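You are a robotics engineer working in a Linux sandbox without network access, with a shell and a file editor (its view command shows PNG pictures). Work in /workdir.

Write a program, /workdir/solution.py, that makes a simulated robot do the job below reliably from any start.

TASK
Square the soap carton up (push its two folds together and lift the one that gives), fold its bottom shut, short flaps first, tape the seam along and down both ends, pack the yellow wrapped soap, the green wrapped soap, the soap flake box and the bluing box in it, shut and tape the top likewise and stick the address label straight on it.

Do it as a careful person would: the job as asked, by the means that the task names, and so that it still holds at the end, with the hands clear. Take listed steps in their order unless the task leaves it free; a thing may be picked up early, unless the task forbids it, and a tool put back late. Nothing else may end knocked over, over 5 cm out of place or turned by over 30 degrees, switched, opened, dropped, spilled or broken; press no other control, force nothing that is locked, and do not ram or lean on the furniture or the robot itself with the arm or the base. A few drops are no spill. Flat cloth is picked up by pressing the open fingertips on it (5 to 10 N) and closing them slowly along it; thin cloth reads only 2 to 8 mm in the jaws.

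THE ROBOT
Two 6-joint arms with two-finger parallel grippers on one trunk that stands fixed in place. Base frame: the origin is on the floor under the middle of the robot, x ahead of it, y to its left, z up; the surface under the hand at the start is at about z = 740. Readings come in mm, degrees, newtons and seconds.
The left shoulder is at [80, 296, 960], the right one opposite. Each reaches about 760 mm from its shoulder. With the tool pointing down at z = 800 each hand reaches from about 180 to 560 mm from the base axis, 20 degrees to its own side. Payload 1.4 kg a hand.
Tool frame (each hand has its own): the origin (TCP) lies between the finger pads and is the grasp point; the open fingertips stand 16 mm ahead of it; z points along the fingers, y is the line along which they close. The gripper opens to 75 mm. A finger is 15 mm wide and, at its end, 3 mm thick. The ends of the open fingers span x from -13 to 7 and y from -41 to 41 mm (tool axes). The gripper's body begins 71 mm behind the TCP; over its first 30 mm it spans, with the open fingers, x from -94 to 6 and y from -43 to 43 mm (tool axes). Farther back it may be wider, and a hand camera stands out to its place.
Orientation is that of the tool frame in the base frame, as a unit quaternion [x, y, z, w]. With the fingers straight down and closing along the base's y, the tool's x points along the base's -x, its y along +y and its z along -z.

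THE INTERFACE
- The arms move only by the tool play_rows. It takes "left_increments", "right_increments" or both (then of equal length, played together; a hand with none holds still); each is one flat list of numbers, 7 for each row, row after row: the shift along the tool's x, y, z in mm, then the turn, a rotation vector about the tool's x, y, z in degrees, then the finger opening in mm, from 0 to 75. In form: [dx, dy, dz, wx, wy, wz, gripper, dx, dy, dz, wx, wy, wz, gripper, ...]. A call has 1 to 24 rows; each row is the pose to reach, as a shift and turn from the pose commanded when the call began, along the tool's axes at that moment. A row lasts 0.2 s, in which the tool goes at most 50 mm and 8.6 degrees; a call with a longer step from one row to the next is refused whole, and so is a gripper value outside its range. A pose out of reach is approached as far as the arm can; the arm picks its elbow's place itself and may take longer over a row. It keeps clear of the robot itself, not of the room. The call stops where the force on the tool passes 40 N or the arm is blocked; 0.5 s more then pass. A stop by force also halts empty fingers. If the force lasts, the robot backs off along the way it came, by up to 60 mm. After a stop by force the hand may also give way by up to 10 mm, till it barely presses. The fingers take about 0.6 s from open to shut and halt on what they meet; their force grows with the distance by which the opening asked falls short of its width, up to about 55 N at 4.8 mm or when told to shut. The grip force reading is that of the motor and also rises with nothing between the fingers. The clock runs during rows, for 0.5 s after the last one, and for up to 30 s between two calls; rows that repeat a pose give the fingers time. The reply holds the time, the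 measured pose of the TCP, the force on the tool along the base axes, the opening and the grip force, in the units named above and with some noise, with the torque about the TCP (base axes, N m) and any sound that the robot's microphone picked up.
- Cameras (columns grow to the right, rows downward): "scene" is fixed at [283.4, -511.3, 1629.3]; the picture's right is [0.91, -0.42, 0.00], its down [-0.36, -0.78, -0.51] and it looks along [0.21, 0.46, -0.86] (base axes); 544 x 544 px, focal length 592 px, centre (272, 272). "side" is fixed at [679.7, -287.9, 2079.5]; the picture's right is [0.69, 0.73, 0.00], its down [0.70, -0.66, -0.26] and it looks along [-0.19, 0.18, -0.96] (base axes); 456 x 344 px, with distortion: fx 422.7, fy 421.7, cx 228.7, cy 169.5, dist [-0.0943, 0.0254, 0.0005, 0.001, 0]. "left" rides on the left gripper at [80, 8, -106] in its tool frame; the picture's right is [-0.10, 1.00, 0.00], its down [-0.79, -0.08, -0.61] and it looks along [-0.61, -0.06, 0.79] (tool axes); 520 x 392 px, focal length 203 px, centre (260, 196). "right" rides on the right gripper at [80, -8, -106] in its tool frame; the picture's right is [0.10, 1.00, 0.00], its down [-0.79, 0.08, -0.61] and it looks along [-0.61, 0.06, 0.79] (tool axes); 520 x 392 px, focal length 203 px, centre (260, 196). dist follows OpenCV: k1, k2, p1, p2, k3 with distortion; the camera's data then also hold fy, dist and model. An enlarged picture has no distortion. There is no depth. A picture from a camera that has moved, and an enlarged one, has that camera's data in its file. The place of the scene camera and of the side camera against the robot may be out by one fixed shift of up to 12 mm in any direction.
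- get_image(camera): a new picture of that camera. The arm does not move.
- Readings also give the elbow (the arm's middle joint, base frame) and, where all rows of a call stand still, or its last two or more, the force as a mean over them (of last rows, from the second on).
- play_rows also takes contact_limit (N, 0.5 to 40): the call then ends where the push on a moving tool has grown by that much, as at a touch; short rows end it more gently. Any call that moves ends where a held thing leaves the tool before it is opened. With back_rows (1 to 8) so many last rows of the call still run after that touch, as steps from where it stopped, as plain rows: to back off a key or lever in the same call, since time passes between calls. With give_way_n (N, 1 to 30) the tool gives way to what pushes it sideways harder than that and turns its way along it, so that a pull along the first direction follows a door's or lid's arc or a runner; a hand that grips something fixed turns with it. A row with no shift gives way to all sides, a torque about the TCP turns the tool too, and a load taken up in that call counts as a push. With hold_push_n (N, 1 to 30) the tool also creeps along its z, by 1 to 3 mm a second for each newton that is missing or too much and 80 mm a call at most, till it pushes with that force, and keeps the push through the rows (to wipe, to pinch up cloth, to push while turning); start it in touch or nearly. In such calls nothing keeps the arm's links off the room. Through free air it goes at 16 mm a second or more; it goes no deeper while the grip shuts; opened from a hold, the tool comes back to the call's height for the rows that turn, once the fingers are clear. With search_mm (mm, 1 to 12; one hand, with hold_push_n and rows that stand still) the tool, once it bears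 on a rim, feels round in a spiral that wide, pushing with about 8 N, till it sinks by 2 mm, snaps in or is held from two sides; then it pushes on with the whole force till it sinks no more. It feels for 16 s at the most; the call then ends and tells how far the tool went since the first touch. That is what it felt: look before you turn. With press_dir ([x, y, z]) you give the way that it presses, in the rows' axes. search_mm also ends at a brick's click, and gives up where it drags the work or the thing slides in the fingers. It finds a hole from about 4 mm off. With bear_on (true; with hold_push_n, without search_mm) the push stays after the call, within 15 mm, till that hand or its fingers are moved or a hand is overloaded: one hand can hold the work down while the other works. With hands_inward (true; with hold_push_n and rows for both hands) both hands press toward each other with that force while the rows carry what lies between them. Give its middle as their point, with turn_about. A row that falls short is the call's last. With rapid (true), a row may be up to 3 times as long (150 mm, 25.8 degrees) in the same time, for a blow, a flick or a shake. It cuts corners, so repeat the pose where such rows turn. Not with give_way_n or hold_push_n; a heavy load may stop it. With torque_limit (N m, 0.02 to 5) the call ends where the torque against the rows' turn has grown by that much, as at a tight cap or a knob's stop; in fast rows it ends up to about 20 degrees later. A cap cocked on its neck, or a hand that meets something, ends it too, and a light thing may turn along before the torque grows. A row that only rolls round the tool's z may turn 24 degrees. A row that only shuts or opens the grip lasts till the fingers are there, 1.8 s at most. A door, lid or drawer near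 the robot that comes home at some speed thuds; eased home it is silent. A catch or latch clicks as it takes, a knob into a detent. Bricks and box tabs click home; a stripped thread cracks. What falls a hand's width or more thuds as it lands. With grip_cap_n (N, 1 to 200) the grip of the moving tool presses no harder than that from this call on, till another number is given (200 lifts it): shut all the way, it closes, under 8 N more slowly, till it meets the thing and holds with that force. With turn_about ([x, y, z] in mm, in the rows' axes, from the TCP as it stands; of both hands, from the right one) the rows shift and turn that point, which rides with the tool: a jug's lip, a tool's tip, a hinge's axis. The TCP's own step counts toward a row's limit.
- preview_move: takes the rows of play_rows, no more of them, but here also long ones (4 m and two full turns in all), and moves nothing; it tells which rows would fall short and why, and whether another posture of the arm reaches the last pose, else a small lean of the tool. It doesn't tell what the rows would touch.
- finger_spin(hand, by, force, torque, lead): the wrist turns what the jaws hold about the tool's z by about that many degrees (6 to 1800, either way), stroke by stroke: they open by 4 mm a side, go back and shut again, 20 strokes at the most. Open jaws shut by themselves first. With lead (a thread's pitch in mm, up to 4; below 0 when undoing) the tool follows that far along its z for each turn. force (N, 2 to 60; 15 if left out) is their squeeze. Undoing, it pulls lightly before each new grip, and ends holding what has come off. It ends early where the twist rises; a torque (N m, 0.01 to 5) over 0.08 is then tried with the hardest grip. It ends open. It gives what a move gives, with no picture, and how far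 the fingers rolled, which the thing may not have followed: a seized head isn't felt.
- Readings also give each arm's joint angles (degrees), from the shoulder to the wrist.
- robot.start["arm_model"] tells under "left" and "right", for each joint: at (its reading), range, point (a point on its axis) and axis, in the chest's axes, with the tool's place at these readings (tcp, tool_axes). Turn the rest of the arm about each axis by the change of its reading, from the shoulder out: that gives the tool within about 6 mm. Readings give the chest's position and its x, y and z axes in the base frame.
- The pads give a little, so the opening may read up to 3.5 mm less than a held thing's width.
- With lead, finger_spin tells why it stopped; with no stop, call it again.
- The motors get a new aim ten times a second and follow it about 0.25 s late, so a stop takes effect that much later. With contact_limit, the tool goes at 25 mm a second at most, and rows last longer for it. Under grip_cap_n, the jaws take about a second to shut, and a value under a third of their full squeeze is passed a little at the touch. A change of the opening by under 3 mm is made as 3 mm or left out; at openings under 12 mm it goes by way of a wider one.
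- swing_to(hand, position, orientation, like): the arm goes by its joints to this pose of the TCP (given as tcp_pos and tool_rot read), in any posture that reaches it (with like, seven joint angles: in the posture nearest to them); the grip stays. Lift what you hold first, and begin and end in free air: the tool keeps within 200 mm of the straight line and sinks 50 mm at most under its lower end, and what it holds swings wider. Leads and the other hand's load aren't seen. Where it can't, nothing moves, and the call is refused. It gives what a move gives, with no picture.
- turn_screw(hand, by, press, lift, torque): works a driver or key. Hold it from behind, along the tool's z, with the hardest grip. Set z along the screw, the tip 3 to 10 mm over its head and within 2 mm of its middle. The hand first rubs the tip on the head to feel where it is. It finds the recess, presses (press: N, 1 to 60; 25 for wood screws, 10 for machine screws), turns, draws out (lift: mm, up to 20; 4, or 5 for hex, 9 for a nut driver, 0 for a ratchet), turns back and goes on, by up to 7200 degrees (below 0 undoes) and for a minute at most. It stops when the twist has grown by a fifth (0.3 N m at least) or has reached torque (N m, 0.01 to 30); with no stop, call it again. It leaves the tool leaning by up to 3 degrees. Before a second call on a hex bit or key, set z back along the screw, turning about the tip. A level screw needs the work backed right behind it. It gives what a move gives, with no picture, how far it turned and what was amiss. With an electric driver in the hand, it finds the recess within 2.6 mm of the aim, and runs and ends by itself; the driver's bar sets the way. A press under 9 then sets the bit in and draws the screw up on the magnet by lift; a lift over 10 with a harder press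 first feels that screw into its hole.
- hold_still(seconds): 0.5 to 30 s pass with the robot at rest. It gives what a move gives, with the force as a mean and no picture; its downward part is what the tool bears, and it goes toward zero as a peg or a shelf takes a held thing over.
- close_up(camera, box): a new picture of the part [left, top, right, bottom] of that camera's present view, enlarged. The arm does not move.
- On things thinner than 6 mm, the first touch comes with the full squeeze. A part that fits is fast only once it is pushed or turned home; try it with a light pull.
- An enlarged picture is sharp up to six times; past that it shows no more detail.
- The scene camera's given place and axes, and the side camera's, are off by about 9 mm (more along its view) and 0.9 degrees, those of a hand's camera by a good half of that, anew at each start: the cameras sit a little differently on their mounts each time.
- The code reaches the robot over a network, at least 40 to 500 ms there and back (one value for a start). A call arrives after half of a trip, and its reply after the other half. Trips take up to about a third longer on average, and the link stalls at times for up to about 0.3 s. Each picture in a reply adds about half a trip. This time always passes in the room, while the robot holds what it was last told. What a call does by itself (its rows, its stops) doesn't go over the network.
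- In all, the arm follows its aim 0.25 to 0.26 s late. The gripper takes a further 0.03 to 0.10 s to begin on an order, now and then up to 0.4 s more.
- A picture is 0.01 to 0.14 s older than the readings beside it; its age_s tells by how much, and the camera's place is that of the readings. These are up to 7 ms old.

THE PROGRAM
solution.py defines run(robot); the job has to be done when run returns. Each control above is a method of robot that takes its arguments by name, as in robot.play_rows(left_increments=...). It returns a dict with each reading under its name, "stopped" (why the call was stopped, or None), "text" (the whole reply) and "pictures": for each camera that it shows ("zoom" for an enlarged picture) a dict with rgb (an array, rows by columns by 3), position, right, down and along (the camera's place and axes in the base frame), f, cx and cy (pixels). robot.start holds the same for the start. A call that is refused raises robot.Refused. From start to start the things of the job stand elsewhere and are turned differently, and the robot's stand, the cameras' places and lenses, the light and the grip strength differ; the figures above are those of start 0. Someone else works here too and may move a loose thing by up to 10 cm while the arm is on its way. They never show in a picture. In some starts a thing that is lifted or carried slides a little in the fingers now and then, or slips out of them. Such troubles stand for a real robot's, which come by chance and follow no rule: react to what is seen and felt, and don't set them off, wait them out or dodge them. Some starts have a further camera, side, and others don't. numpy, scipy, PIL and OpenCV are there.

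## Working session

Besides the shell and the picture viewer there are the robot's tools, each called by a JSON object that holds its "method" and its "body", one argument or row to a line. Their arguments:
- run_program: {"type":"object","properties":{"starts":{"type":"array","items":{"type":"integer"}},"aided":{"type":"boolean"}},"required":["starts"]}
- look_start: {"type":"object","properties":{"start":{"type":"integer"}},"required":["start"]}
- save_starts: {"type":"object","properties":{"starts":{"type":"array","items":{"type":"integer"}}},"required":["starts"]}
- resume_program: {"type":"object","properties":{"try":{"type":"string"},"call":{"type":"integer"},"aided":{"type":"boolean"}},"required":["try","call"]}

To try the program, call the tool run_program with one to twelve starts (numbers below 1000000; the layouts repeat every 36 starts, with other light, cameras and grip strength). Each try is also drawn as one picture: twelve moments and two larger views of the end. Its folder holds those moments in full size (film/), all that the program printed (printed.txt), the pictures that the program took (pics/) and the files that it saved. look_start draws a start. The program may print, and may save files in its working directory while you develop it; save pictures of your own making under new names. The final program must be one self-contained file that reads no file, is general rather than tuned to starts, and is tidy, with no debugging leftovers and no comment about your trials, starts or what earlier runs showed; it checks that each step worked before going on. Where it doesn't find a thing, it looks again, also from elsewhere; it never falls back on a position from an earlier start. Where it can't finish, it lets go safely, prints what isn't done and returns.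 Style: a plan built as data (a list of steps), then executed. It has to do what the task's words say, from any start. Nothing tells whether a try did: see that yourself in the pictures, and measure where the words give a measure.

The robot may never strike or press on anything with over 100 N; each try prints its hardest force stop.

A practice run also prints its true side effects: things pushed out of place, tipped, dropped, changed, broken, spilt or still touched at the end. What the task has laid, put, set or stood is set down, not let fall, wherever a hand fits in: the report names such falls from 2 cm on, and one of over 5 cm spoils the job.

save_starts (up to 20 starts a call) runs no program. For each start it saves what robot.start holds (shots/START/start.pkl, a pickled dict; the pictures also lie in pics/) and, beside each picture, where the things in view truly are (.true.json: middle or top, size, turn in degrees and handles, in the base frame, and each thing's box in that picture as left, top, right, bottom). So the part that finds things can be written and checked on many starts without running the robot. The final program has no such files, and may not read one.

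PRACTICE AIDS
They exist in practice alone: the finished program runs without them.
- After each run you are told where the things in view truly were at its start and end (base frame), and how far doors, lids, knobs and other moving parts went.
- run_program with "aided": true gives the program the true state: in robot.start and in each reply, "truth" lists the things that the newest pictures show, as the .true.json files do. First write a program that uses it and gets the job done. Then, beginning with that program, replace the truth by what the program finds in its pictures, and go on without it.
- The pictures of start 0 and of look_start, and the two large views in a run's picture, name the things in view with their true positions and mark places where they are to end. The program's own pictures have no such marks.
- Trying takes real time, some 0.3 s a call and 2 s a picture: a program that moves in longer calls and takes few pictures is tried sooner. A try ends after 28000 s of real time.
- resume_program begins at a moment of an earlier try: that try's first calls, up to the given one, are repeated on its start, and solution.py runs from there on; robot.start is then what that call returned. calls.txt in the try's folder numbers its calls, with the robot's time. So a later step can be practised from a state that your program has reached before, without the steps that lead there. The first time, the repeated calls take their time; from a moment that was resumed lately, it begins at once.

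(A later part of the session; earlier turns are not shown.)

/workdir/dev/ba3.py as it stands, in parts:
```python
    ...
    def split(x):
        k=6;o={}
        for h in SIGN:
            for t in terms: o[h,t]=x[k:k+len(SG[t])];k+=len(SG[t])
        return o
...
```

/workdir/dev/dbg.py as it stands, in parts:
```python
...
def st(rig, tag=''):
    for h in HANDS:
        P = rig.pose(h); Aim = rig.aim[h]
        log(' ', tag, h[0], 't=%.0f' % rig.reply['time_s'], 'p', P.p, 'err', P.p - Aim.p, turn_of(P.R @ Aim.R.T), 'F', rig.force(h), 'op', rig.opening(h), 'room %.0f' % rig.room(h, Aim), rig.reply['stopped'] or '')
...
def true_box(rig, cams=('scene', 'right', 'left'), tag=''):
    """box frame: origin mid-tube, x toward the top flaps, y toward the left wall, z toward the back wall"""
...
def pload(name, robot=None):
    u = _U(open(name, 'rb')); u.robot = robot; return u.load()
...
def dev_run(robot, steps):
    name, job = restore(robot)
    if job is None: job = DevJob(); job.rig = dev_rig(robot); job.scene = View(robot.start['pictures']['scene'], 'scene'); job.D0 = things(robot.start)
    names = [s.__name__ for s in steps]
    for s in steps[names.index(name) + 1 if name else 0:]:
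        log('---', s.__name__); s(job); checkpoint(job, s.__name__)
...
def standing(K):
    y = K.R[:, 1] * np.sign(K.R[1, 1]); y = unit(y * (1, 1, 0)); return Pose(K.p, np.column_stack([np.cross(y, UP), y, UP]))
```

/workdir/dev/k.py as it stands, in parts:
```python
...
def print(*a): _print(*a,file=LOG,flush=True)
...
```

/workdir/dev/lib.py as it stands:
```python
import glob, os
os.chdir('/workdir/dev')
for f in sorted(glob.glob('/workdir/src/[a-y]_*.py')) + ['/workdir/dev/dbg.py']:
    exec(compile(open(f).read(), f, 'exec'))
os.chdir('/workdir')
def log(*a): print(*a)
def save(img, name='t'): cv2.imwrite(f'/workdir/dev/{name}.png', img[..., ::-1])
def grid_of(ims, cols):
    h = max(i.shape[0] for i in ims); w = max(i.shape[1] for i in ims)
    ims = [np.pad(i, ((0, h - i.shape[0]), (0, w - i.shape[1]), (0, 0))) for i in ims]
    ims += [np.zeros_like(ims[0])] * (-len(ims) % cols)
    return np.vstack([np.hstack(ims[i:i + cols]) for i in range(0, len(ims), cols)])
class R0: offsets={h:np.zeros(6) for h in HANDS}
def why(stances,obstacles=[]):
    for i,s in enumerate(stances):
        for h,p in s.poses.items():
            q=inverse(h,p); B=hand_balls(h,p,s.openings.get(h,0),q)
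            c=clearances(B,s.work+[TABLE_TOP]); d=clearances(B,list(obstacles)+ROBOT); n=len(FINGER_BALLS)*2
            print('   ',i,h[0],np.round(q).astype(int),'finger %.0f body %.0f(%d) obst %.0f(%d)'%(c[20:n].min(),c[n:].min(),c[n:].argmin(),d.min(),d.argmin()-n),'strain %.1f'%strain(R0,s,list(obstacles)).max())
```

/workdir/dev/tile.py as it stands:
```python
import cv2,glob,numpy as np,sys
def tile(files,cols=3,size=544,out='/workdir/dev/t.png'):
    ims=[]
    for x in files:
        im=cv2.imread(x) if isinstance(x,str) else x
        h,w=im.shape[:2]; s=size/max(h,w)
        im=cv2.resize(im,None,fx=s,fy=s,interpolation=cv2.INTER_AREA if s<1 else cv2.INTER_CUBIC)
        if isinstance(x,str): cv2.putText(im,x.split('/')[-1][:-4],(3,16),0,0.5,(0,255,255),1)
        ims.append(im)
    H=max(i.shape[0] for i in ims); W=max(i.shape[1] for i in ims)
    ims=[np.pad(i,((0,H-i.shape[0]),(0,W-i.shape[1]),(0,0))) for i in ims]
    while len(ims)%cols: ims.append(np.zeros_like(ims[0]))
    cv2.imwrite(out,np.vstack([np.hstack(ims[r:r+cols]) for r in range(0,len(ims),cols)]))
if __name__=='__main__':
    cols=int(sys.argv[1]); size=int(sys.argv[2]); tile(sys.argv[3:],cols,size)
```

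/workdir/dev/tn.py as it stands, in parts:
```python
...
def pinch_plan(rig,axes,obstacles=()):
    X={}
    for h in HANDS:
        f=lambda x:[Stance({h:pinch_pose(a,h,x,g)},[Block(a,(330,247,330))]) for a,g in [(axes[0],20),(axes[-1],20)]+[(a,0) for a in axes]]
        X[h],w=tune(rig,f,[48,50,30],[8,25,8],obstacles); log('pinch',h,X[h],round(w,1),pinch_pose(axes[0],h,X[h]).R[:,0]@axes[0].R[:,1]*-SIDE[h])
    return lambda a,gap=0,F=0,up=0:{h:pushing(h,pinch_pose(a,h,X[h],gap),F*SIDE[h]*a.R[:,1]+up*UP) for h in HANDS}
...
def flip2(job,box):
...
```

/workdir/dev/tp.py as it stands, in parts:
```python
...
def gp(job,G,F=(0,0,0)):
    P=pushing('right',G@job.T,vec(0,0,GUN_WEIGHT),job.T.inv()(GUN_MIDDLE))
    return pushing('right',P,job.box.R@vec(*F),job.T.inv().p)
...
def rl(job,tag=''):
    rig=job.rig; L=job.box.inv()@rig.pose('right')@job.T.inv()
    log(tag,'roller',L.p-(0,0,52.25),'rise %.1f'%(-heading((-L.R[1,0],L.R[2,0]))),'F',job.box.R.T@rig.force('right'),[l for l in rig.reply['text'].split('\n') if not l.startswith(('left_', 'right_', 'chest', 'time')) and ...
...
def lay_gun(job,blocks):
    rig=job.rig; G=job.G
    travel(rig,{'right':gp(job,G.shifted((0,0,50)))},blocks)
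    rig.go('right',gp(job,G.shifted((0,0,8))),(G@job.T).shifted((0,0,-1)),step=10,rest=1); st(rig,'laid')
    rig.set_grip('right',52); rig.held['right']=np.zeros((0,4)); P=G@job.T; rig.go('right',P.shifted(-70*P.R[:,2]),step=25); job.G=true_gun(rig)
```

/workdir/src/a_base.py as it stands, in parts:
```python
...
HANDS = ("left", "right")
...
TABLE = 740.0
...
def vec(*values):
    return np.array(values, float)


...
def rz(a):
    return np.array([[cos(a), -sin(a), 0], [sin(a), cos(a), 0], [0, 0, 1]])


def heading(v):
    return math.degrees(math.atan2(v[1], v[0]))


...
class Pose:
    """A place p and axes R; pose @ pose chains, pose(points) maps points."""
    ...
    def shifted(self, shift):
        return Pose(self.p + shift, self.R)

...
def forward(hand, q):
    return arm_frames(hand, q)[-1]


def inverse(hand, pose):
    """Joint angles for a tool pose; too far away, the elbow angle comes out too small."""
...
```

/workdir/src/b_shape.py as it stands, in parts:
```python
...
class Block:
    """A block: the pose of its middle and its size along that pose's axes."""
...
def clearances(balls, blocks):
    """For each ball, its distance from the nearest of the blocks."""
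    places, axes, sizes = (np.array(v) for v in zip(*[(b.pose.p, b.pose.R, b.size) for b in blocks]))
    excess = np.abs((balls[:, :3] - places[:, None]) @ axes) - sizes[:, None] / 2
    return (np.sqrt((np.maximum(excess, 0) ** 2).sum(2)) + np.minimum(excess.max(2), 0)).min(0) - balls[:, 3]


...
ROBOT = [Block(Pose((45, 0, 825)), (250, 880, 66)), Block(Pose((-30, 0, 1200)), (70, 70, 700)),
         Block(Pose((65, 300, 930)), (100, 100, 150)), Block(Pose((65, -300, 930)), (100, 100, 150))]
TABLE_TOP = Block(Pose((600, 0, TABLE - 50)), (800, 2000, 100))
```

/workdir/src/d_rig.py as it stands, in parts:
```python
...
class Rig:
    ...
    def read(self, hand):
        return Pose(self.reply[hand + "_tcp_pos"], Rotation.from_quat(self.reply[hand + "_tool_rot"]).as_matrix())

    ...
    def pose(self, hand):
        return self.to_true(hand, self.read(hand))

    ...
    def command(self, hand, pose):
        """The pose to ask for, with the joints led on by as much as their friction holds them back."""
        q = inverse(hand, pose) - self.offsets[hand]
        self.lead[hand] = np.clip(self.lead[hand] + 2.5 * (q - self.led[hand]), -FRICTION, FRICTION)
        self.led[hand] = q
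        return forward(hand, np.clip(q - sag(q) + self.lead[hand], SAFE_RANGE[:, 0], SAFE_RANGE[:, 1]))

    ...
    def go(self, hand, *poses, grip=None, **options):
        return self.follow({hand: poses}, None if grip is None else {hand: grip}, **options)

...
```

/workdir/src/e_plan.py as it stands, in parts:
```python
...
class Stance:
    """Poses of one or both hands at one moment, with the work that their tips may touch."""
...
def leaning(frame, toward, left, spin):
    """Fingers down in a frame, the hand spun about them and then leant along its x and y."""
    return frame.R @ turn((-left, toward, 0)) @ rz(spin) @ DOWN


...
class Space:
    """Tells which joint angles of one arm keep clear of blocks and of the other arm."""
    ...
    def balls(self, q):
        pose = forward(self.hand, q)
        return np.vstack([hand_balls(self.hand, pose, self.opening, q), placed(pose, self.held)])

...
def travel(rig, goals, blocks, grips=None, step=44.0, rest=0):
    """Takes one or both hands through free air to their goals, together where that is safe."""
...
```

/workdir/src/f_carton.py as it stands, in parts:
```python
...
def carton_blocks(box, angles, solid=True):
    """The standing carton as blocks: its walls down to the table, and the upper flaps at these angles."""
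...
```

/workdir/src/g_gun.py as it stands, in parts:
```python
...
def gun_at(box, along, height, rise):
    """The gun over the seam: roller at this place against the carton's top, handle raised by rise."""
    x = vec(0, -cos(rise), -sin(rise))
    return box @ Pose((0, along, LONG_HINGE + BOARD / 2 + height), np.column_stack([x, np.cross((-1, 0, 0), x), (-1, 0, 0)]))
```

View /workdir/dev/t.png

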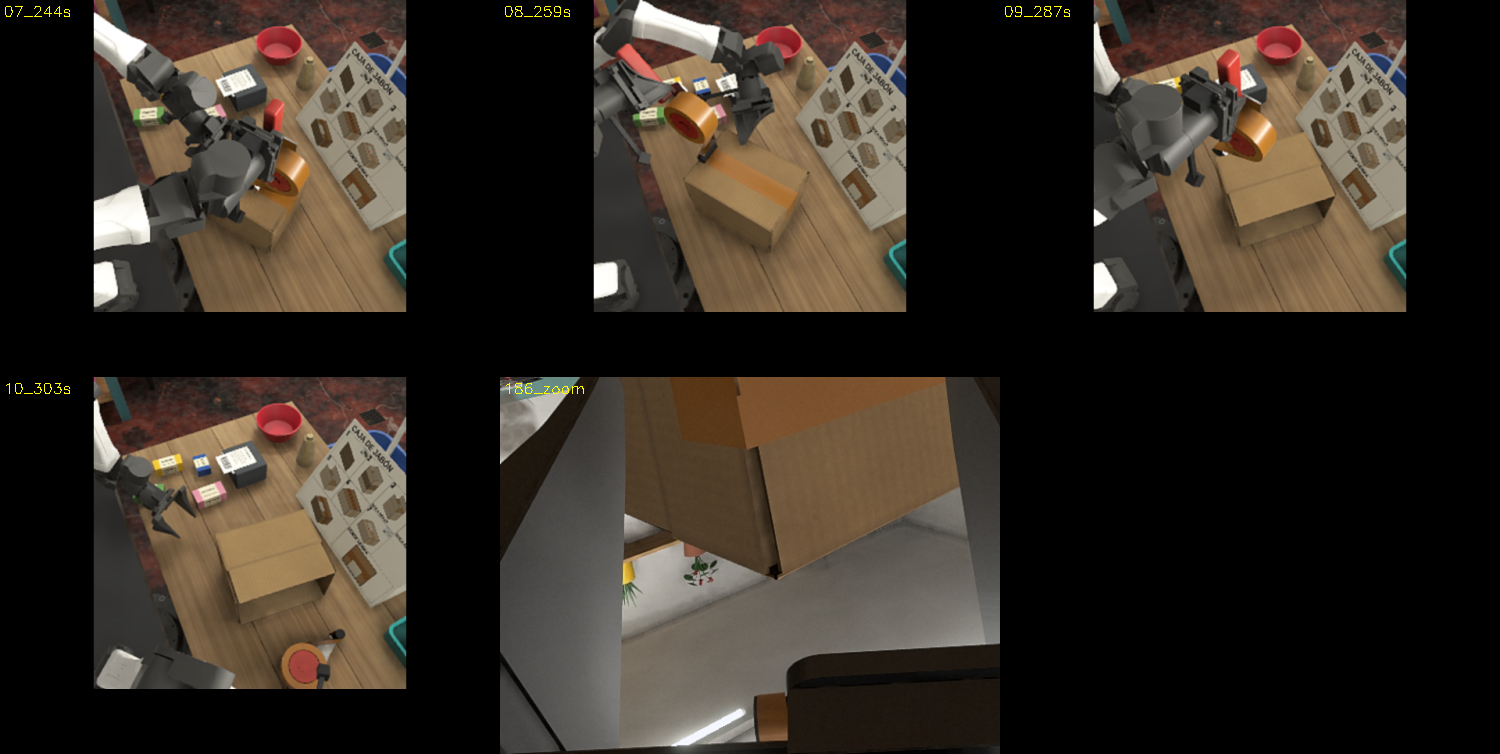

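```bash
cd /workdir && cat > dev/o5.py <<'E'
exec(open('/workdir/dev/lib.py').read())
exec(open('/workdir/dev/tp.py').read())
name,job=pload('/workdir/dev/ck/274.20_444_278.pkl',None) if os.path.exists('/workdir/dev/ck/274.20_444_278.pkl') else None
rig=job.rig; box=job.box
print(box.p,heading(box.R[:,0]))
for h in HANDS: print(h,rig.aim[h].p,rig.pose(h).p,rig.told[h].p,rig.read(h).p,inverse(h,rig.aim[h]),rig.reply[h+'_joint angles'])
A=lambda y,h,r,F=(0,0,0): gp(job,gun_at(box,y,h-3,r),F); blocks=carton_blocks(box,dict(far=90,near=90))
rig.aim['right']=A(60,70,90); rig.pose=lambda h: rig.aim[h]
goal=Pose(box((20,215,-20)),leaning(box,0,72,-90)); print(goal.p,inverse('left',goal))
def fol(paths,*a,**k):
    S=Space(rig,'left',blocks,None,75,np.zeros((0,4)))
    for p in paths['left']:
        q=inverse('left',p); B=S.balls(q); print(p.p,q,clearances(B,blocks).min().round(),clearances(B,ROBOT).min().round(),clearances(B,[TABLE_TOP]).min().round())
rig.follow=fol
travel(rig,{'left':goal},blocks,{'left':75},rest=1)
E
python3 dev/o5.py
```

```text
[ 420.8 -179.   876. ] 32.7352262721076
left [452.4 -84.4 962.4] [452.1 -84.5 939.2] [444.8 -91.1 964.6] [444.6 -90.  934.2] [28.5 57.4 44.5 49.4 30.6 19.2] [30.3, 58.0, 0.0, 46.5, 49.9, 37.0, 21.8]
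right [ 277.2   54.4 1099.2] [ 277.    54.4 1099.3] [ 278.3   52.3 1086. ] [ 278.1   52.3 1086.1] [ 78.7  -5.6 121.5 -13.9 141.3 -30.4] [78.2, -5.3, 0.0, 121.8, -11.2, 140.8, -26.1]
[321.4  12.7 856. ] [ 42.1  17.1 158.3 -66.8  75.6  -4.8]
[468.8 -80.4 953.9] [27.9 55.7 48.  43.8 34.4 16.9] 13.0 149.0 173.0
[485.9 -75.7 947.2] [27.4 53.9 51.5 38.2 38.3 14.7] 34.0 149.0 167.0
[503.4 -70.  942.3] [26.9 52.2 55.  32.6 42.1 12.4] 28.0 149.0 165.0
[521.1 -63.3 939.4] [26.3 50.5 58.5 27.  46.  10.1] 31.0 149.0 164.0
[538.7 -55.4 938.4] [25.8 48.8 62.  21.4 49.8  7.8] 44.0 149.0 166.0
[556.  -46.4 939.3] [25.2 47.1 65.5 15.9 53.7  5.5] 61.0 149.0 170.0
[572.5 -36.2 942.2] [24.7 45.3 69.  10.3 57.5  3.3] 79.0 150.0 170.0
[588.  -24.8 947. ] [24.1 43.6 72.5  4.7 61.4  1. ] 95.0 150.0 167.0
[602.3 -12.  953.5] [23.6 41.9 76.  -0.9 65.2 -1.3] 107.0 150.0 166.0
[615.    1.9 961.6] [23.1 40.2 79.5 -6.5 69.1 -3.6] 119.0 151.0 166.0
[625.9  17.2 971.2] [ 22.5  38.5  83.  -12.1  72.9  -5.9] 132.0 152.0 167.0
[634.8  33.6 982. ] [ 22.   36.7  86.5 -17.6  76.8  -8.1] 145.0 152.0 170.0
[641.5  51.1 993.8] [ 21.4  35.   89.9 -23.2  80.6 -10.4] 158.0 153.0 174.0
[642.2  53.7 995.6] [ 21.3  34.8  90.4 -24.   81.1 -10.7] 160.0 153.0 175.0
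[638.6  63.4 982.5] [ 21.5  34.4  95.5 -29.6  82.7 -17. ] 154.0 153.0 161.0
[633.1  73.8 970.8] [ 21.6  34.1 100.5 -35.2  84.2 -23.3] 150.0 153.0 151.0
[626.   84.7 960.5] [ 21.7  33.7 105.5 -40.8  85.7 -29.6] 143.0 153.0 143.0
[617.1  96.1 951.6] [ 21.8  33.4 110.5 -46.4  87.2 -35.8] 130.0 154.0 137.0
[606.6 107.9 944.4] [ 21.9  33.  115.5 -52.1  88.7 -42.1] 117.0 154.0 134.0
[594.5 120.  938.7] [ 22.   32.7 120.5 -57.7  90.2 -48.4] 107.0 154.0 133.0
[591.2 123.  937.5] [ 22.1  32.6 121.7 -59.1  90.6 -50. ] 105.0 154.0 133.0
[563.9 100.  925.1] [ 24.5  30.7 126.2 -60.   88.8 -44.4] 75.0 154.0 118.0
[534.4  79.3 913.2] [ 27.   28.8 130.7 -61.   86.9 -38.9] 51.0 154.0 104.0
[503.   61.1 901.9] [ 29.4  26.9 135.2 -61.9  85.1 -33.3] 41.0 138.0 91.0
[470.   45.6 891.3] [ 31.9  25.  139.7 -62.9  83.2 -27.8] 37.0 122.0 80.0
[435.5  32.9 881.4] [ 34.4  23.1 144.2 -63.8  81.4 -22.2] 25.0 108.0 70.0
[399.9  23.1 872.4] [ 36.8  21.2 148.7 -64.8  79.6 -16.7] 37.0 96.0 62.0
[363.6  16.4 864.2] [ 39.3  19.3 153.2 -65.8  77.7 -11.1] 53.0 84.0 56.0
[326.7  12.9 857. ] [ 41.8  17.4 157.7 -66.7  75.9  -5.6] 72.0 61.0 51.0
[321.4  12.7 856. ] [ 42.1  17.1 158.3 -66.8  75.6  -4.8] 74.0 55.0 51.0
```

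```bash
cd /workdir && grep -n "STOP" -h runs/0*/log.txt | cut -c1-420 | sed 's/^[0-9]*://' | sort | uniq -c | sort -rn | head -40; tail -22 runs/050_start0/log.txt | cut -c1-330
```

```text
      2 STOP ['right hand out of reach, approached as far as the arm can: row 2 (row 2: the arm would meet the other arm; short by 14.0 mm and 1.0 degrees)']
      2 STOP ['right hand out of reach, approached as far as the arm can: row 1 (row 1: the arm would meet the other arm; short by 5.0 mm and 1.0 degrees)']
      1 STOP stopped in row 6 (left hand): the arm was blocked (hand on something outside); the commanded pose is now the measured one ['stops so far: 1', 'stopped in row 6 (left hand): the arm was blocked (hand on something outside); the commanded pose is now the measured one']
      1 STOP stopped in row 3 (right hand): the force on the tool passed its limit at 42 N (the readings are from after the stop); the commanded pose is now the measured one ['stops so far: 2, the hardest at 42 N', 'stopped in row 3 (right hand): the force on the tool passed its limit at 42 N (the readings are from after the stop); the commanded pose is now the measured one']
      1 STOP stopped in row 3 (right hand): the force on the tool passed its limit at 40 N (the readings are from after the stop); the commanded pose is now the measured one ['stops so far: 1, the hardest at 40 N', 'stopped in row 3 (right hand): the force on the tool passed its limit at 40 N (the readings are from after the stop); the commanded pose is now the measured one']
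      1 STOP stopped in row 3 (right hand): the arm was blocked (hand on something outside); the commanded pose is now the measured one ['stops so far: 1', 'stopped in row 3 (right hand): the arm was blocked (hand on something outside); the commanded pose is now the measured one']
      1 STOP stopped in row 2 (right hand): the force on the tool passed its limit at 42 N (the readings are from after the stop); the commanded pose is now the measured one ['stops so far: 2, the hardest at 42 N', 'stopped in row 2 (right hand): the force on the tool passed its limit at 42 N (the readings are from after the stop); the commanded pose is now the measured one']
      1 STOP stopped in row 10 (right hand): the force on the tool passed its limit at 43 N (the readings are from after the stop); the commanded pose is now the measured one ['stops so far: 3, the hardest at 43 N', 'stopped in row 10 (right hand): the force on the tool passed its limit at 43 N (the readings are from after the stop); the commanded pose is now the measured one']
      1 STOP right hand out of reach, approached as far as the arm can ['right hand out of reach, approached as far as the arm can: row 23 (row 23: the arm would meet the other arm; short by 5.0 mm and 0.0 degrees)']
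      1 STOP right hand out of reach, approached as far as the arm can ['right hand out of reach, approached as far as the arm can: row 1 (row 1: the arm would meet the other arm; short by 9.0 mm and 0.0 degrees)']
      1 STOP right hand out of reach, approached as far as the arm can ['right hand out of reach, approached as far as the arm can: row 1 (row 1: joint 4 at its end (1 is at the shoulder); short by 4.0 mm and 1.0 degrees)', 'stops so far: 2, the hardest at 42 N']
      1 STOP left hand out of reach, approached as far as the arm can ["left hand out of reach, approached as far as the arm can: row 23 (row 23: the arm would meet the robot's body; short by 8.0 mm and 3.0 degrees)"]
      1 STOP left hand out of reach, approached as far as the arm can ["left hand out of reach, approached as far as the arm can: row 1 (row 1: the arm would meet the robot's body; short by 8.0 mm and 1.0 degrees)"]
      1 STOP left hand out of reach, approached as far as the arm can ["left hand out of reach, approached as far as the arm can: row 1 (row 1: the arm would meet the robot's body; short by 15.0 mm and 3.0 degrees)"]
      1 STOP ['stops so far: 2, the hardest at 40 N', 'stopped in row 6 (left hand): the force on the tool passed its limit at 40 N (the readings are from after the stop); the commanded pose is now the measured one']
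      1 STOP ['stops so far: 1, the hardest at 40 N', 'stopped in row 3 (left hand): the force on the tool passed its limit at 40 N (the readings are from after the stop); the commanded pose is now the measured one']
      1 STOP ['stops so far: 1, the hardest at 40 N', 'stopped in row 13 (left hand): the force on the tool passed its limit at 40 N (the readings are from after the stop); the commanded pose is now the measured one']
      1 STOP ['stopped in row 4 (left hand): the held thing left the tool; the commanded pose is now the measured one']
      1 STOP ['stopped in row 3 (right hand): the held thing left the tool; the commanded pose is now the measured one']
      1 STOP ['right hand out of reach, approached as far as the arm can: row 8 (row 8: the arm would meet the other arm; short by 8.0 mm and 1.0 degrees)']
      1 STOP ['right hand out of reach, approached as far as the arm can: row 8 (row 8: the arm would meet the other arm; short by 7.0 mm and 1.0 degrees)', 'the left forearm leant on something, up to 5 N']
      1 STOP ['right hand out of reach, approached as far as the arm can: row 3 (row 3: the arm would meet the other arm; short by 5.0 mm and 1.0 degrees)', 'the left forearm leant on something, up to 6 N']
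      1 STOP ['right hand out of reach, approached as far as the arm can: row 1 (row 1: the arm would meet the other arm; short by 14.0 mm and 2.0 degrees)']
      1 STOP ['left hand out of reach, approached as far as the arm can: row 10 (row 10: the arm would meet the other arm; short by 30.0 mm and 6.0 degrees)']
      1 STOP ['left hand out of reach, approached as far as the arm can: row 1 (row 1: the arm would meet the other arm; short by 23.0 mm and 5.0 degrees)']
      1 STOP ['left hand out of reach, approached as far as the arm can: row 1 (row 1: the arm would meet the other arm; short by 20.0 mm and 6.0 degrees)']
      1 STOP ['left hand out of reach, approached as far as the arm can: row 1 (row 1: the arm would meet the other arm; short by 20.0 mm and 5.0 degrees)']
      1 STOP ["left hand out of reach, approached as far as the arm can: row 21 (row 21: the arm would meet the robot's body; short by 29.0 mm and 8.0 degrees)"]
over roller [ -6.5 -85.5  14.4] rise 93.4 F [-1.8  2.5 -7.6] ['heard: rip, rip']
back roller [   2.2 -109.9   21.8] rise 86.2 F [ 0.3 -1.2 -4. ] []
down roller [   4.2 -101.1   13. ] rise 87.5 F [ 1.9 -3.2  4.7] []
mid roller [  1.9 -22.6  12.8] rise 90.4 F [ 2.5 -3.5  2.6] ['heard: rip']
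  BOX  [ 420.2 -179.7  876. ] top [   0.    0. -100.] left [-54.  84.   0.] walls 89.2 {'bbf': 90.3, 'fbf': 90.3, 'lbf': 90.1, 'rbf': 90.1}
CHECKPOINT s_first t=245.80
--- s_second
hold [ 62.4  45.2  44.6 -58.6] 0.0
  hold l t=254 p [451.5 -83.8 936.9] err [ -0.8 -12.5  56.9] [-8.8 -1.5 -2. ] F [ 1.9  0.3 10.3] op 0.0 room 20 
  hold r t=254 p [ 456.1 -224.9 1118.1] err [ 2.3 -0.9 10. ] [ 0.7 -1.5 -0.9] F [ 2.6 -1.9  1. ] op 21.8 room 43 
end roller [  0.9 109.6  12.9] rise 47.5 F [-2.6 -4.1 -1. ] ['heard: rip, rip, rip']
  BOX  [ 420.2 -179.7  876. ] top [   0.    0. -100.] left [-54.  84.   0.] walls 89.2 {'bbf': 90.2, 'fbf': 90.3, 'lbf': 90.1, 'rbf': 90.1}
drop roller [ -4.7 149.3  -8.8] rise 44.1 F [-2.3 -3.2 -4.9] []
level roller [  1.7 142.2  -8.1] rise 42.7 F [ 1.4  1.6 -2.3] []
wall roller [ -2.2 130.1  -4.5] rise 40.7 F [ 1.3  7.5 -4.9] ['heard: rip']
  BOX  [ 420.2 -179.7  876. ] top [   0.    0. -100.] left [-54.  84.   0.] walls 89.2 {'bbf': 90.2, 'fbf': 90.3, 'lbf': 90.0, 'rbf': 90.0}
down roller [ -1.5 131.1 -40.6] rise 41.0 F [-0.5  4.8 -1.1] ['heard: rip']
  BOX  [ 420.5 -179.5  876. ] top [   0.    0. -100.] left [-55.  84.   0.] walls 89.2 {'bbf': 90.2, 'fbf': 90.3, 'lbf': 90.0, 'rbf': 90.0}
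STOP ['right hand out of reach, approached as far as the arm can: row 8 (row 8: the arm would meet the other arm; short by 8.0 mm and 1.0 degrees)']
cut roller [  2.7 187.3  12.4] rise 50.3 F [ 0.8 -0.5 -6.1] ['right hand out of reach, approached as far as the arm can: row 8 (row 8: the arm would meet the other arm; short by 8.0 mm and 1.0 degrees)']
  BOX  [ 422.7 -177.8  876. ] top [   0.    0. -100.] left [-55.  84.   0.] walls 89.2 {'bbf': 90.2, 'btf': 2.4, 'fbf': 90.2, 'lbf': 90.0, 'rbf': 90.0}
CHECKPOINT s_second t=274.20
```

```bash
cd /workdir
cat > dev/e37.py <<'E'
def s_second(job): pass
def txt(rig): return [l for l in rig.reply['text'].split('\n') if not l.startswith(('left_', 'right_', 'chest')) and 'allow a turn' not in l]
def sync(rig,h):
    P=rig.command(h,rig.pose(h))
    rig.reply=rig.robot.swing_to(hand=h,position=P.p.tolist(),orientation=Rotation.from_matrix(P.R).as_quat().tolist(),like=rig.reply[h+'_joint angles']); log('sync',txt(rig))
    rig.told[h]=P; rig.aim[h]=forward(h,rig.led[h]+rig.offsets[h])
def s_lay(job):
    rig=job.rig; box=job.box; A=lambda y,h,r,F=(0,0,0): gp(job,gun_at(box,y,h-3,r),F); blocks=carton_blocks(box,dict(far=90,near=90))
    rig.go('right',A(160,65,80),A(60,70,90),step=30); rl(job,'cut')
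    rig.go('left',rig.aim['left'].shifted((0,0,70))); st(rig,'up')
    sync(rig,'left'); st(rig,'synced')
    lay_gun(job,blocks)
    travel(rig,{'left':forward('left',vec(12,8,100,62,90,10))},blocks); st(rig)
    # a row out of reach in the middle of a call
    rows=[[0,0,-z,0,0,0,0] for z in (40,80,120,160,120,80,40,0)]
    rig.reply=rig.robot.play_rows(left_increments=[float(v) for r in rows for v in r]); log(txt(rig)); st(rig,'mid')
    sync(rig,'left'); st(rig,'synced')
def s_flip2(job): flip2(job,standing(true_box(job.rig)[0]))
def run(robot): dev_run(robot,[s_second,s_lay,s_flip2])
E
cat > dev/o5.py <<'E'
exec(open('/workdir/dev/lib.py').read())
exec(open('/workdir/dev/tn.py').read())
box=Pose((421,-179,876),rz(33))
w=-14; A=box@Pose((w,0,-40))
at=lambda x,z: Pose((*box((x,0,0))[:2],TABLE+z),box.R)
keys=[A,at(w+22,122),at(w+55,142),at(w+58,160),at(-60,160),at(-30,134),at(-w-8,104),at(-w,92)]
P=pinch_plan(R0,keys)
why([Stance(P(k),[Block(k,(330,247,330))]) for k in keys])
E
python3 dev/o5.py
```

```text
pinch left [30.1 18.  55.4] 4.5 0.4134857566353247
pinch right [52.  55.   7.2] 1.2 0.09923286146180887
    0 l [ 55  24 136 -41  97  18] finger 11 body 25(0) obst 25(16) strain 0.2
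    0 r [-19  45  86  59  27 -85] finger 10 body 12(2) obst 152(32) strain 0.2
    1 l [ 51  19 134 -35  94  16] finger 11 body 25(0) obst 44(16) strain 0.2
    1 r [-16  45  81  60  27 -80] finger 10 body 12(2) obst 154(32) strain 0.2
    2 l [ 45  16 132 -29  89  13] finger 11 body 25(0) obst 72(16) strain 0.2
    2 r [-13  46  73  60  27 -73] finger 10 body 12(2) obst 156(32) strain 0.2
    3 l [ 45  13 130 -25  88  13] finger 11 body 25(0) obst 78(16) strain 0.2
    3 r [-13  46  70  63  27 -73] finger 10 body 12(2) obst 156(32) strain 0.2
    4 l [ 63  12 131 -24 104  22] finger 11 body 25(0) obst 10(16) strain 4.5
    4 r [-24  37  86  77  29 -96] finger 10 body 12(2) obst 152(32) strain 4.5
    5 l [ 57  16 134 -31  99  19] finger 11 body 25(0) obst 12(16) strain 1.9
    5 r [-20  41  85  68  28 -89] finger 10 body 12(2) obst 152(32) strain 1.9
    6 l [ 51  23 135 -39  94  16] finger 11 body 25(0) obst 42(16) strain 0.2
    6 r [-17  46  83  57  27 -81] finger 10 body 12(2) obst 154(32) strain 0.2
    7 l [ 50  25 135 -42  93  16] finger 11 body 25(0) obst 49(16) strain 0.2
    7 r [-16  48  82  54  27 -79] finger 10 body 12(2) obst 154(32) strain 0.2
```

```bash
cd /workdir && ./mk dev/fl2.py dev/tp.py dev/tn.py dev/e37.py
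```

```text
17:42:14
```

{"method": "resume_program", "body": {
  "try": "050_start0",
  "call": 145,
  "aided": true
}}

```text
start 0: the program ran to its end; ended at 332 s after 28 calls; force stops 0; side effects: none; picture: runs/052_start0/film.png
truly, at the start (base frame, mm): soap carton middle [400.0, -65.0, 742.0], turned -90.0 degrees; wrapped soap middle [345.0, 318.0, 759.0], turned -5.0 degrees; soap carton inside top [355.0, -65.0, 828.0], turned -90.0 degrees; wrapped soap middle [252.0, 228.0, 759.0], turned -19.0 degrees; soap flake box middle [425.0, 140.0, 759.0], turned 0.0 degrees; bluing box middle [449.0, 272.0, 756.0], turned -96.0 degrees; address label middle [545.0, 195.0, 815.0], turned -90.0 degrees; soap carton left bottom flap middle [310.0, -30.0, 749.0], turned to 0.0 degrees (shut 90.0, open 0.0); soap carton front bottom flap middle [306.0, -65.0, 742.0], turned to 0.0 degrees (shut 90.0, open 0.0); soap carton left wall middle [400.0, -30.0, 749.0], turned to 2.0 degrees (shut 90.0, open 0.0); soap carton left top flap middle [490.0, -30.0, 749.0], turned to 0.0 degrees (shut 90.0, open 0.0); soap carton back bottom flap middle [306.0, -235.0, 752.0], turned to 0.0 degrees (shut 90.0, open 0.0); soap carton front top flap middle [494.0, -65.0, 742.0], turned to 0.0 degrees (shut 90.0, open 0.0); soap carton back wall middle [400.0, -235.0, 752.0], turned to 178.0 degrees (shut 90.0, open 0.0); soap carton right bottom flap middle [310.0, -270.0, 745.0], turned to -0.0 degrees (shut 90.0, open 0.0); label feeder middle [571.0, 195.0, 777.0], turned -90.0 degrees
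truly, at the end (base frame, mm): soap carton middle [435.0, -118.0, 792.0], turned -53.0 degrees; wrapped soap middle [345.0, 318.0, 759.0], turned -5.0 degrees; wrapped soap middle [252.0, 228.0, 759.0], turned -19.0 degrees; soap flake box middle [425.0, 140.0, 759.0], turned 0.0 degrees; bluing box middle [449.0, 272.0, 756.0], turned -96.0 degrees; address label middle [545.0, 195.0, 815.0], turned -90.0 degrees; soap carton right top flap middle [438.0, -267.0, 882.0], turned to 1.5 degrees (shut 90.0, open 0.0); soap carton left top flap middle [300.0, -82.0, 881.0], turned to 15.8 degrees (shut 90.0, open 0.0); soap carton left wall middle [293.0, -73.0, 792.0], turned to 89.2 degrees (shut 90.0, open 0.0); soap carton right wall middle [438.0, -268.0, 792.0], turned to 89.2 degrees (shut 90.0, open 0.0); soap carton left bottom flap middle [319.0, -107.0, 746.0], turned to 89.9 degrees (shut 90.0, open 0.0); soap carton right bottom flap middle [412.0, -234.0, 746.0], turned to 89.9 degrees (shut 90.0, open 0.0); soap carton front top flap middle [434.0, -118.0, 886.0], turned to 0.7 degrees (shut 90.0, open 0.0); soap carton front bottom flap middle [400.0, -144.0, 742.0], turned to 90.1 degrees (shut 90.0, open 0.0); soap carton back top flap middle [296.0, -224.0, 886.0], turned to -0.8 degrees (shut 90.0, open 0.0); soap carton back bottom flap middle [331.0, -197.0, 742.0], turned to 90.0 degrees (shut 90.0, open 0.0)
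truly, parts that move: soap carton left bottom flap turns from 90 (shut) to 0 (open) degrees: 0 at the start, 0 to 90 on the way, 89.9 at the end; soap carton front bottom flap turns from 90 (shut) to 0 (open) degrees: 0 at the start, 0 to 90.2 on the way, 90.1 at the end; soap carton left wall turns from 90 (shut) to 0 (open) degrees: 2 at the start, 2 to 89.2 on the way, 89.2 at the end; soap carton left top flap turns from 90 (shut) to 0 (open) degrees: 0 at the start, 0 to 36 on the way, 15.8 at the end; soap carton back bottom flap turns from 90 (shut) to 0 (open) degrees: 0 at the start, 0 to 90.2 on the way, 90 at the end; soap carton front top flap turns from 90 (shut) to 0 (open) degrees: 0 at the start, 0 to 0.9 on the way, 0.7 at the end; soap carton back wall turns from 90 (shut) to 0 (open) degrees: 178 at the start, 90.8 to 178 on the way, 90.8 at the end; soap carton right bottom flap turns from 90 (shut) to 0 (open) degrees: -0 at the start, -0 to 90 on the way, 89.9 at the end
```

```bash
cd /workdir && ./last 2 500 zoom 2; cat $(ls -d runs/*_start0 | tail -1)/printed.txt | tail -5
```

```text
17:44:36
runs/052_start0
RESTORED s_second /workdir/dev/ck/274.20_444_278.pkl 0.6
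--- s_lay
cut roller [ 4.4 57.7 88.9] rise 92.1 F [-1.2  1.1 -5.2] ['heard: snap']
  up l t=279 p [420.3 -66.7 939.5] err [-32.2  17.6 -92.9] [11.8 17.8  2.4] F [ 4.6 -2.3  7.7] op 0.0 room -23 
  up r t=279 p [ 409.3 -166.1 1193.3] err [ -3.8 -11.6 -21.4] [ 1.9  6.4 -0.8] F [-1.9  0.4 -5. ] op 21.8 room 35 
sync ['time_s: 280.2']
  synced l t=280 p [419.9 -68.4 942.2] err [-0.4 -1.7  2.8] [-0.7  0.2 -0. ] F [-0.6  0.1  0.8] op 0.0 room 8 
  synced r t=280 p [ 409.3 -166.1 1193.4] err [ -3.8 -11.6 -21.3] [ 1.9  6.4 -0.8] F [-1.4  1.6 -5.3] op 21.8 room 35 
  laid l t=290 p [419.9 -68.4 942.4] err [-0.4 -1.7  3. ] [-0.8  0.  -0.1] F [ 2.  -1.4  0.9] op 0.0 room 8 
  laid r t=290 p [ 417.  -518.2  764.7] err [ 4.  15.5  1.3] [ 3.  -1.2 -0.5] F [-0.1 -2.4  5. ] op 21.8 room 19 
  GUN [427.1, -479.3, 769.0] 42.0 0
   l t=298 p [357.5 228.3 957.8] err [-1.5 -0.3 -0.8] [ 0.   0.2 -0. ] F [ 3.1 -1.6  0.6] op 0.0 room 22 
   r t=298 p [ 408.3 -529.8  828.3] err [ 4.3 12.2 -5.1] [ 3.1 -1.4 -0.5] F [ 0.4  0.2 -1.6] op 51.8 room 21 
['time_s: 299.1', 'left hand out of reach, approached as far as the arm can: row 3 (row 3: joint 4 at its end (1 is at the shoulder); short by 11.0 mm and 0.0 degrees)']
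  mid l t=299 p [ 338.2  229.8 1065.2] err [-20.8   1.2 106.6] [-0.2 -0.1 -0.3] F [1.2 0.  0.1] op 0.0 room 22 
  mid r t=299 p [ 408.3 -529.9  828.4] err [ 4.3 12.1 -5. ] [ 3.  -1.4 -0.5] F [-0.2  0.  -1.9] op 51.8 room 21 
sync ['time_s: 300.1']
  synced l t=300 p [ 343.4  228.2 1065.5] err [ 5.2 -1.7  0.3] [-0.4 -1.4  0.1] F [ 0.3 -0.5 -1.4] op 0.0 room -2 
  synced r t=300 p [ 408.4 -530.   828.5] err [ 4.4 12.  -4.9] [ 3.  -1.4 -0.5] F [ 0.1  1.  -1.6] op 51.8 room 21 
CHECKPOINT s_lay t=301.50
--- s_flip2
  BOX  [ 395.2 -162.8  876. ] top [   0.    0. -100.] left [-60.  80.   0.] walls 89.2 {'fbf': 90.2, 'lbf': 89.9, 'rbf': 89.9}
pinch left [28.8 49.3 87.1] 2.6 0.48054690255466
pinch right [52.9 53.5  5.8] 0.9 0.08022429422415037
  pinch l t=314 p [298.3 -58.2 836.7] err [ -0.9  16.6 -13.1] [4.6 0.5 1.4] F [-4.8  5.1  0.7] op 0.0 room 28 
  pinch r t=314 p [ 464.  -275.9  854.5] err [22.4 -4.7 10.3] [ 0.6 -6.8 -0.7] F [ 6.8 -7.3 -1.9] op 0.0 room 21 
  BOX swung [ 420.4 -143.3  792.8] top [  0.   0. 100.] left [-62.  79.   0.] walls 89.2 {'fbf': 90.2, 'lbf': 89.9, 'ltf': 5.0, 'rbf': 89.9, 'rtf': 5.6}
  BOX back [ 336.9 -202.6  792. ] top [  0.   0. 100.] left [-62.  79.   0.] walls 89.2 {'fbf': 90.1, 'lbf': 89.9, 'ltf': 7.8, 'rbf': 89.9, 'rtf': 9.3}
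  BOX down [ 375.1 -170.3  792. ] top [  0.   0. 100.] left [-60.  80.   0.] walls 89.2 {'fbf': 90.1, 'lbf': 89.9, 'ltf': 36.0, 'rbf': 89.9, 'rtf': 3.7}
  BOX free [ 375.7 -170.2  792. ] top [  0.   0. 100.] left [-60.  80.   0.] walls 89.2 {'bbf': 90.0, 'fbf': 90.1, 'lbf': 89.9, 'ltf': 15.8, 'rbf': 89.9, 'rtf': 1.5}
CHECKPOINT s_flip2 t=332.10
```

```bash
cd /workdir && ls runs/052_start0/film runs/052_start0/pics | tail -40; python3 dev/tile.py 3 480 runs/052_start0/film/10* runs/052_start0/film/11* $(ls runs/052_start0/pics/*zoom.png | tail -2) $(ls runs/052_start0/pics/*scene.png | tail -3 | head -2)
```

```text
runs/052_start0/film:
00_273s.png
01_288s.png
02_288s.png
03_302s.png
04_318s.png
05_319s.png
06_319s.png
07_323s.png
08_328s.png
09_330s.png
10_330s.png
11_332s.png

runs/052_start0/pics:
192_right.json
192_right.png
197_scene.json
197_scene.png
203_scene.json
203_scene.png
204_zoom.json
204_zoom.png
206_scene.json
206_scene.png
208_scene.json
208_scene.png
210_scene.json
210_scene.png
211_zoom.json
211_zoom.png
```

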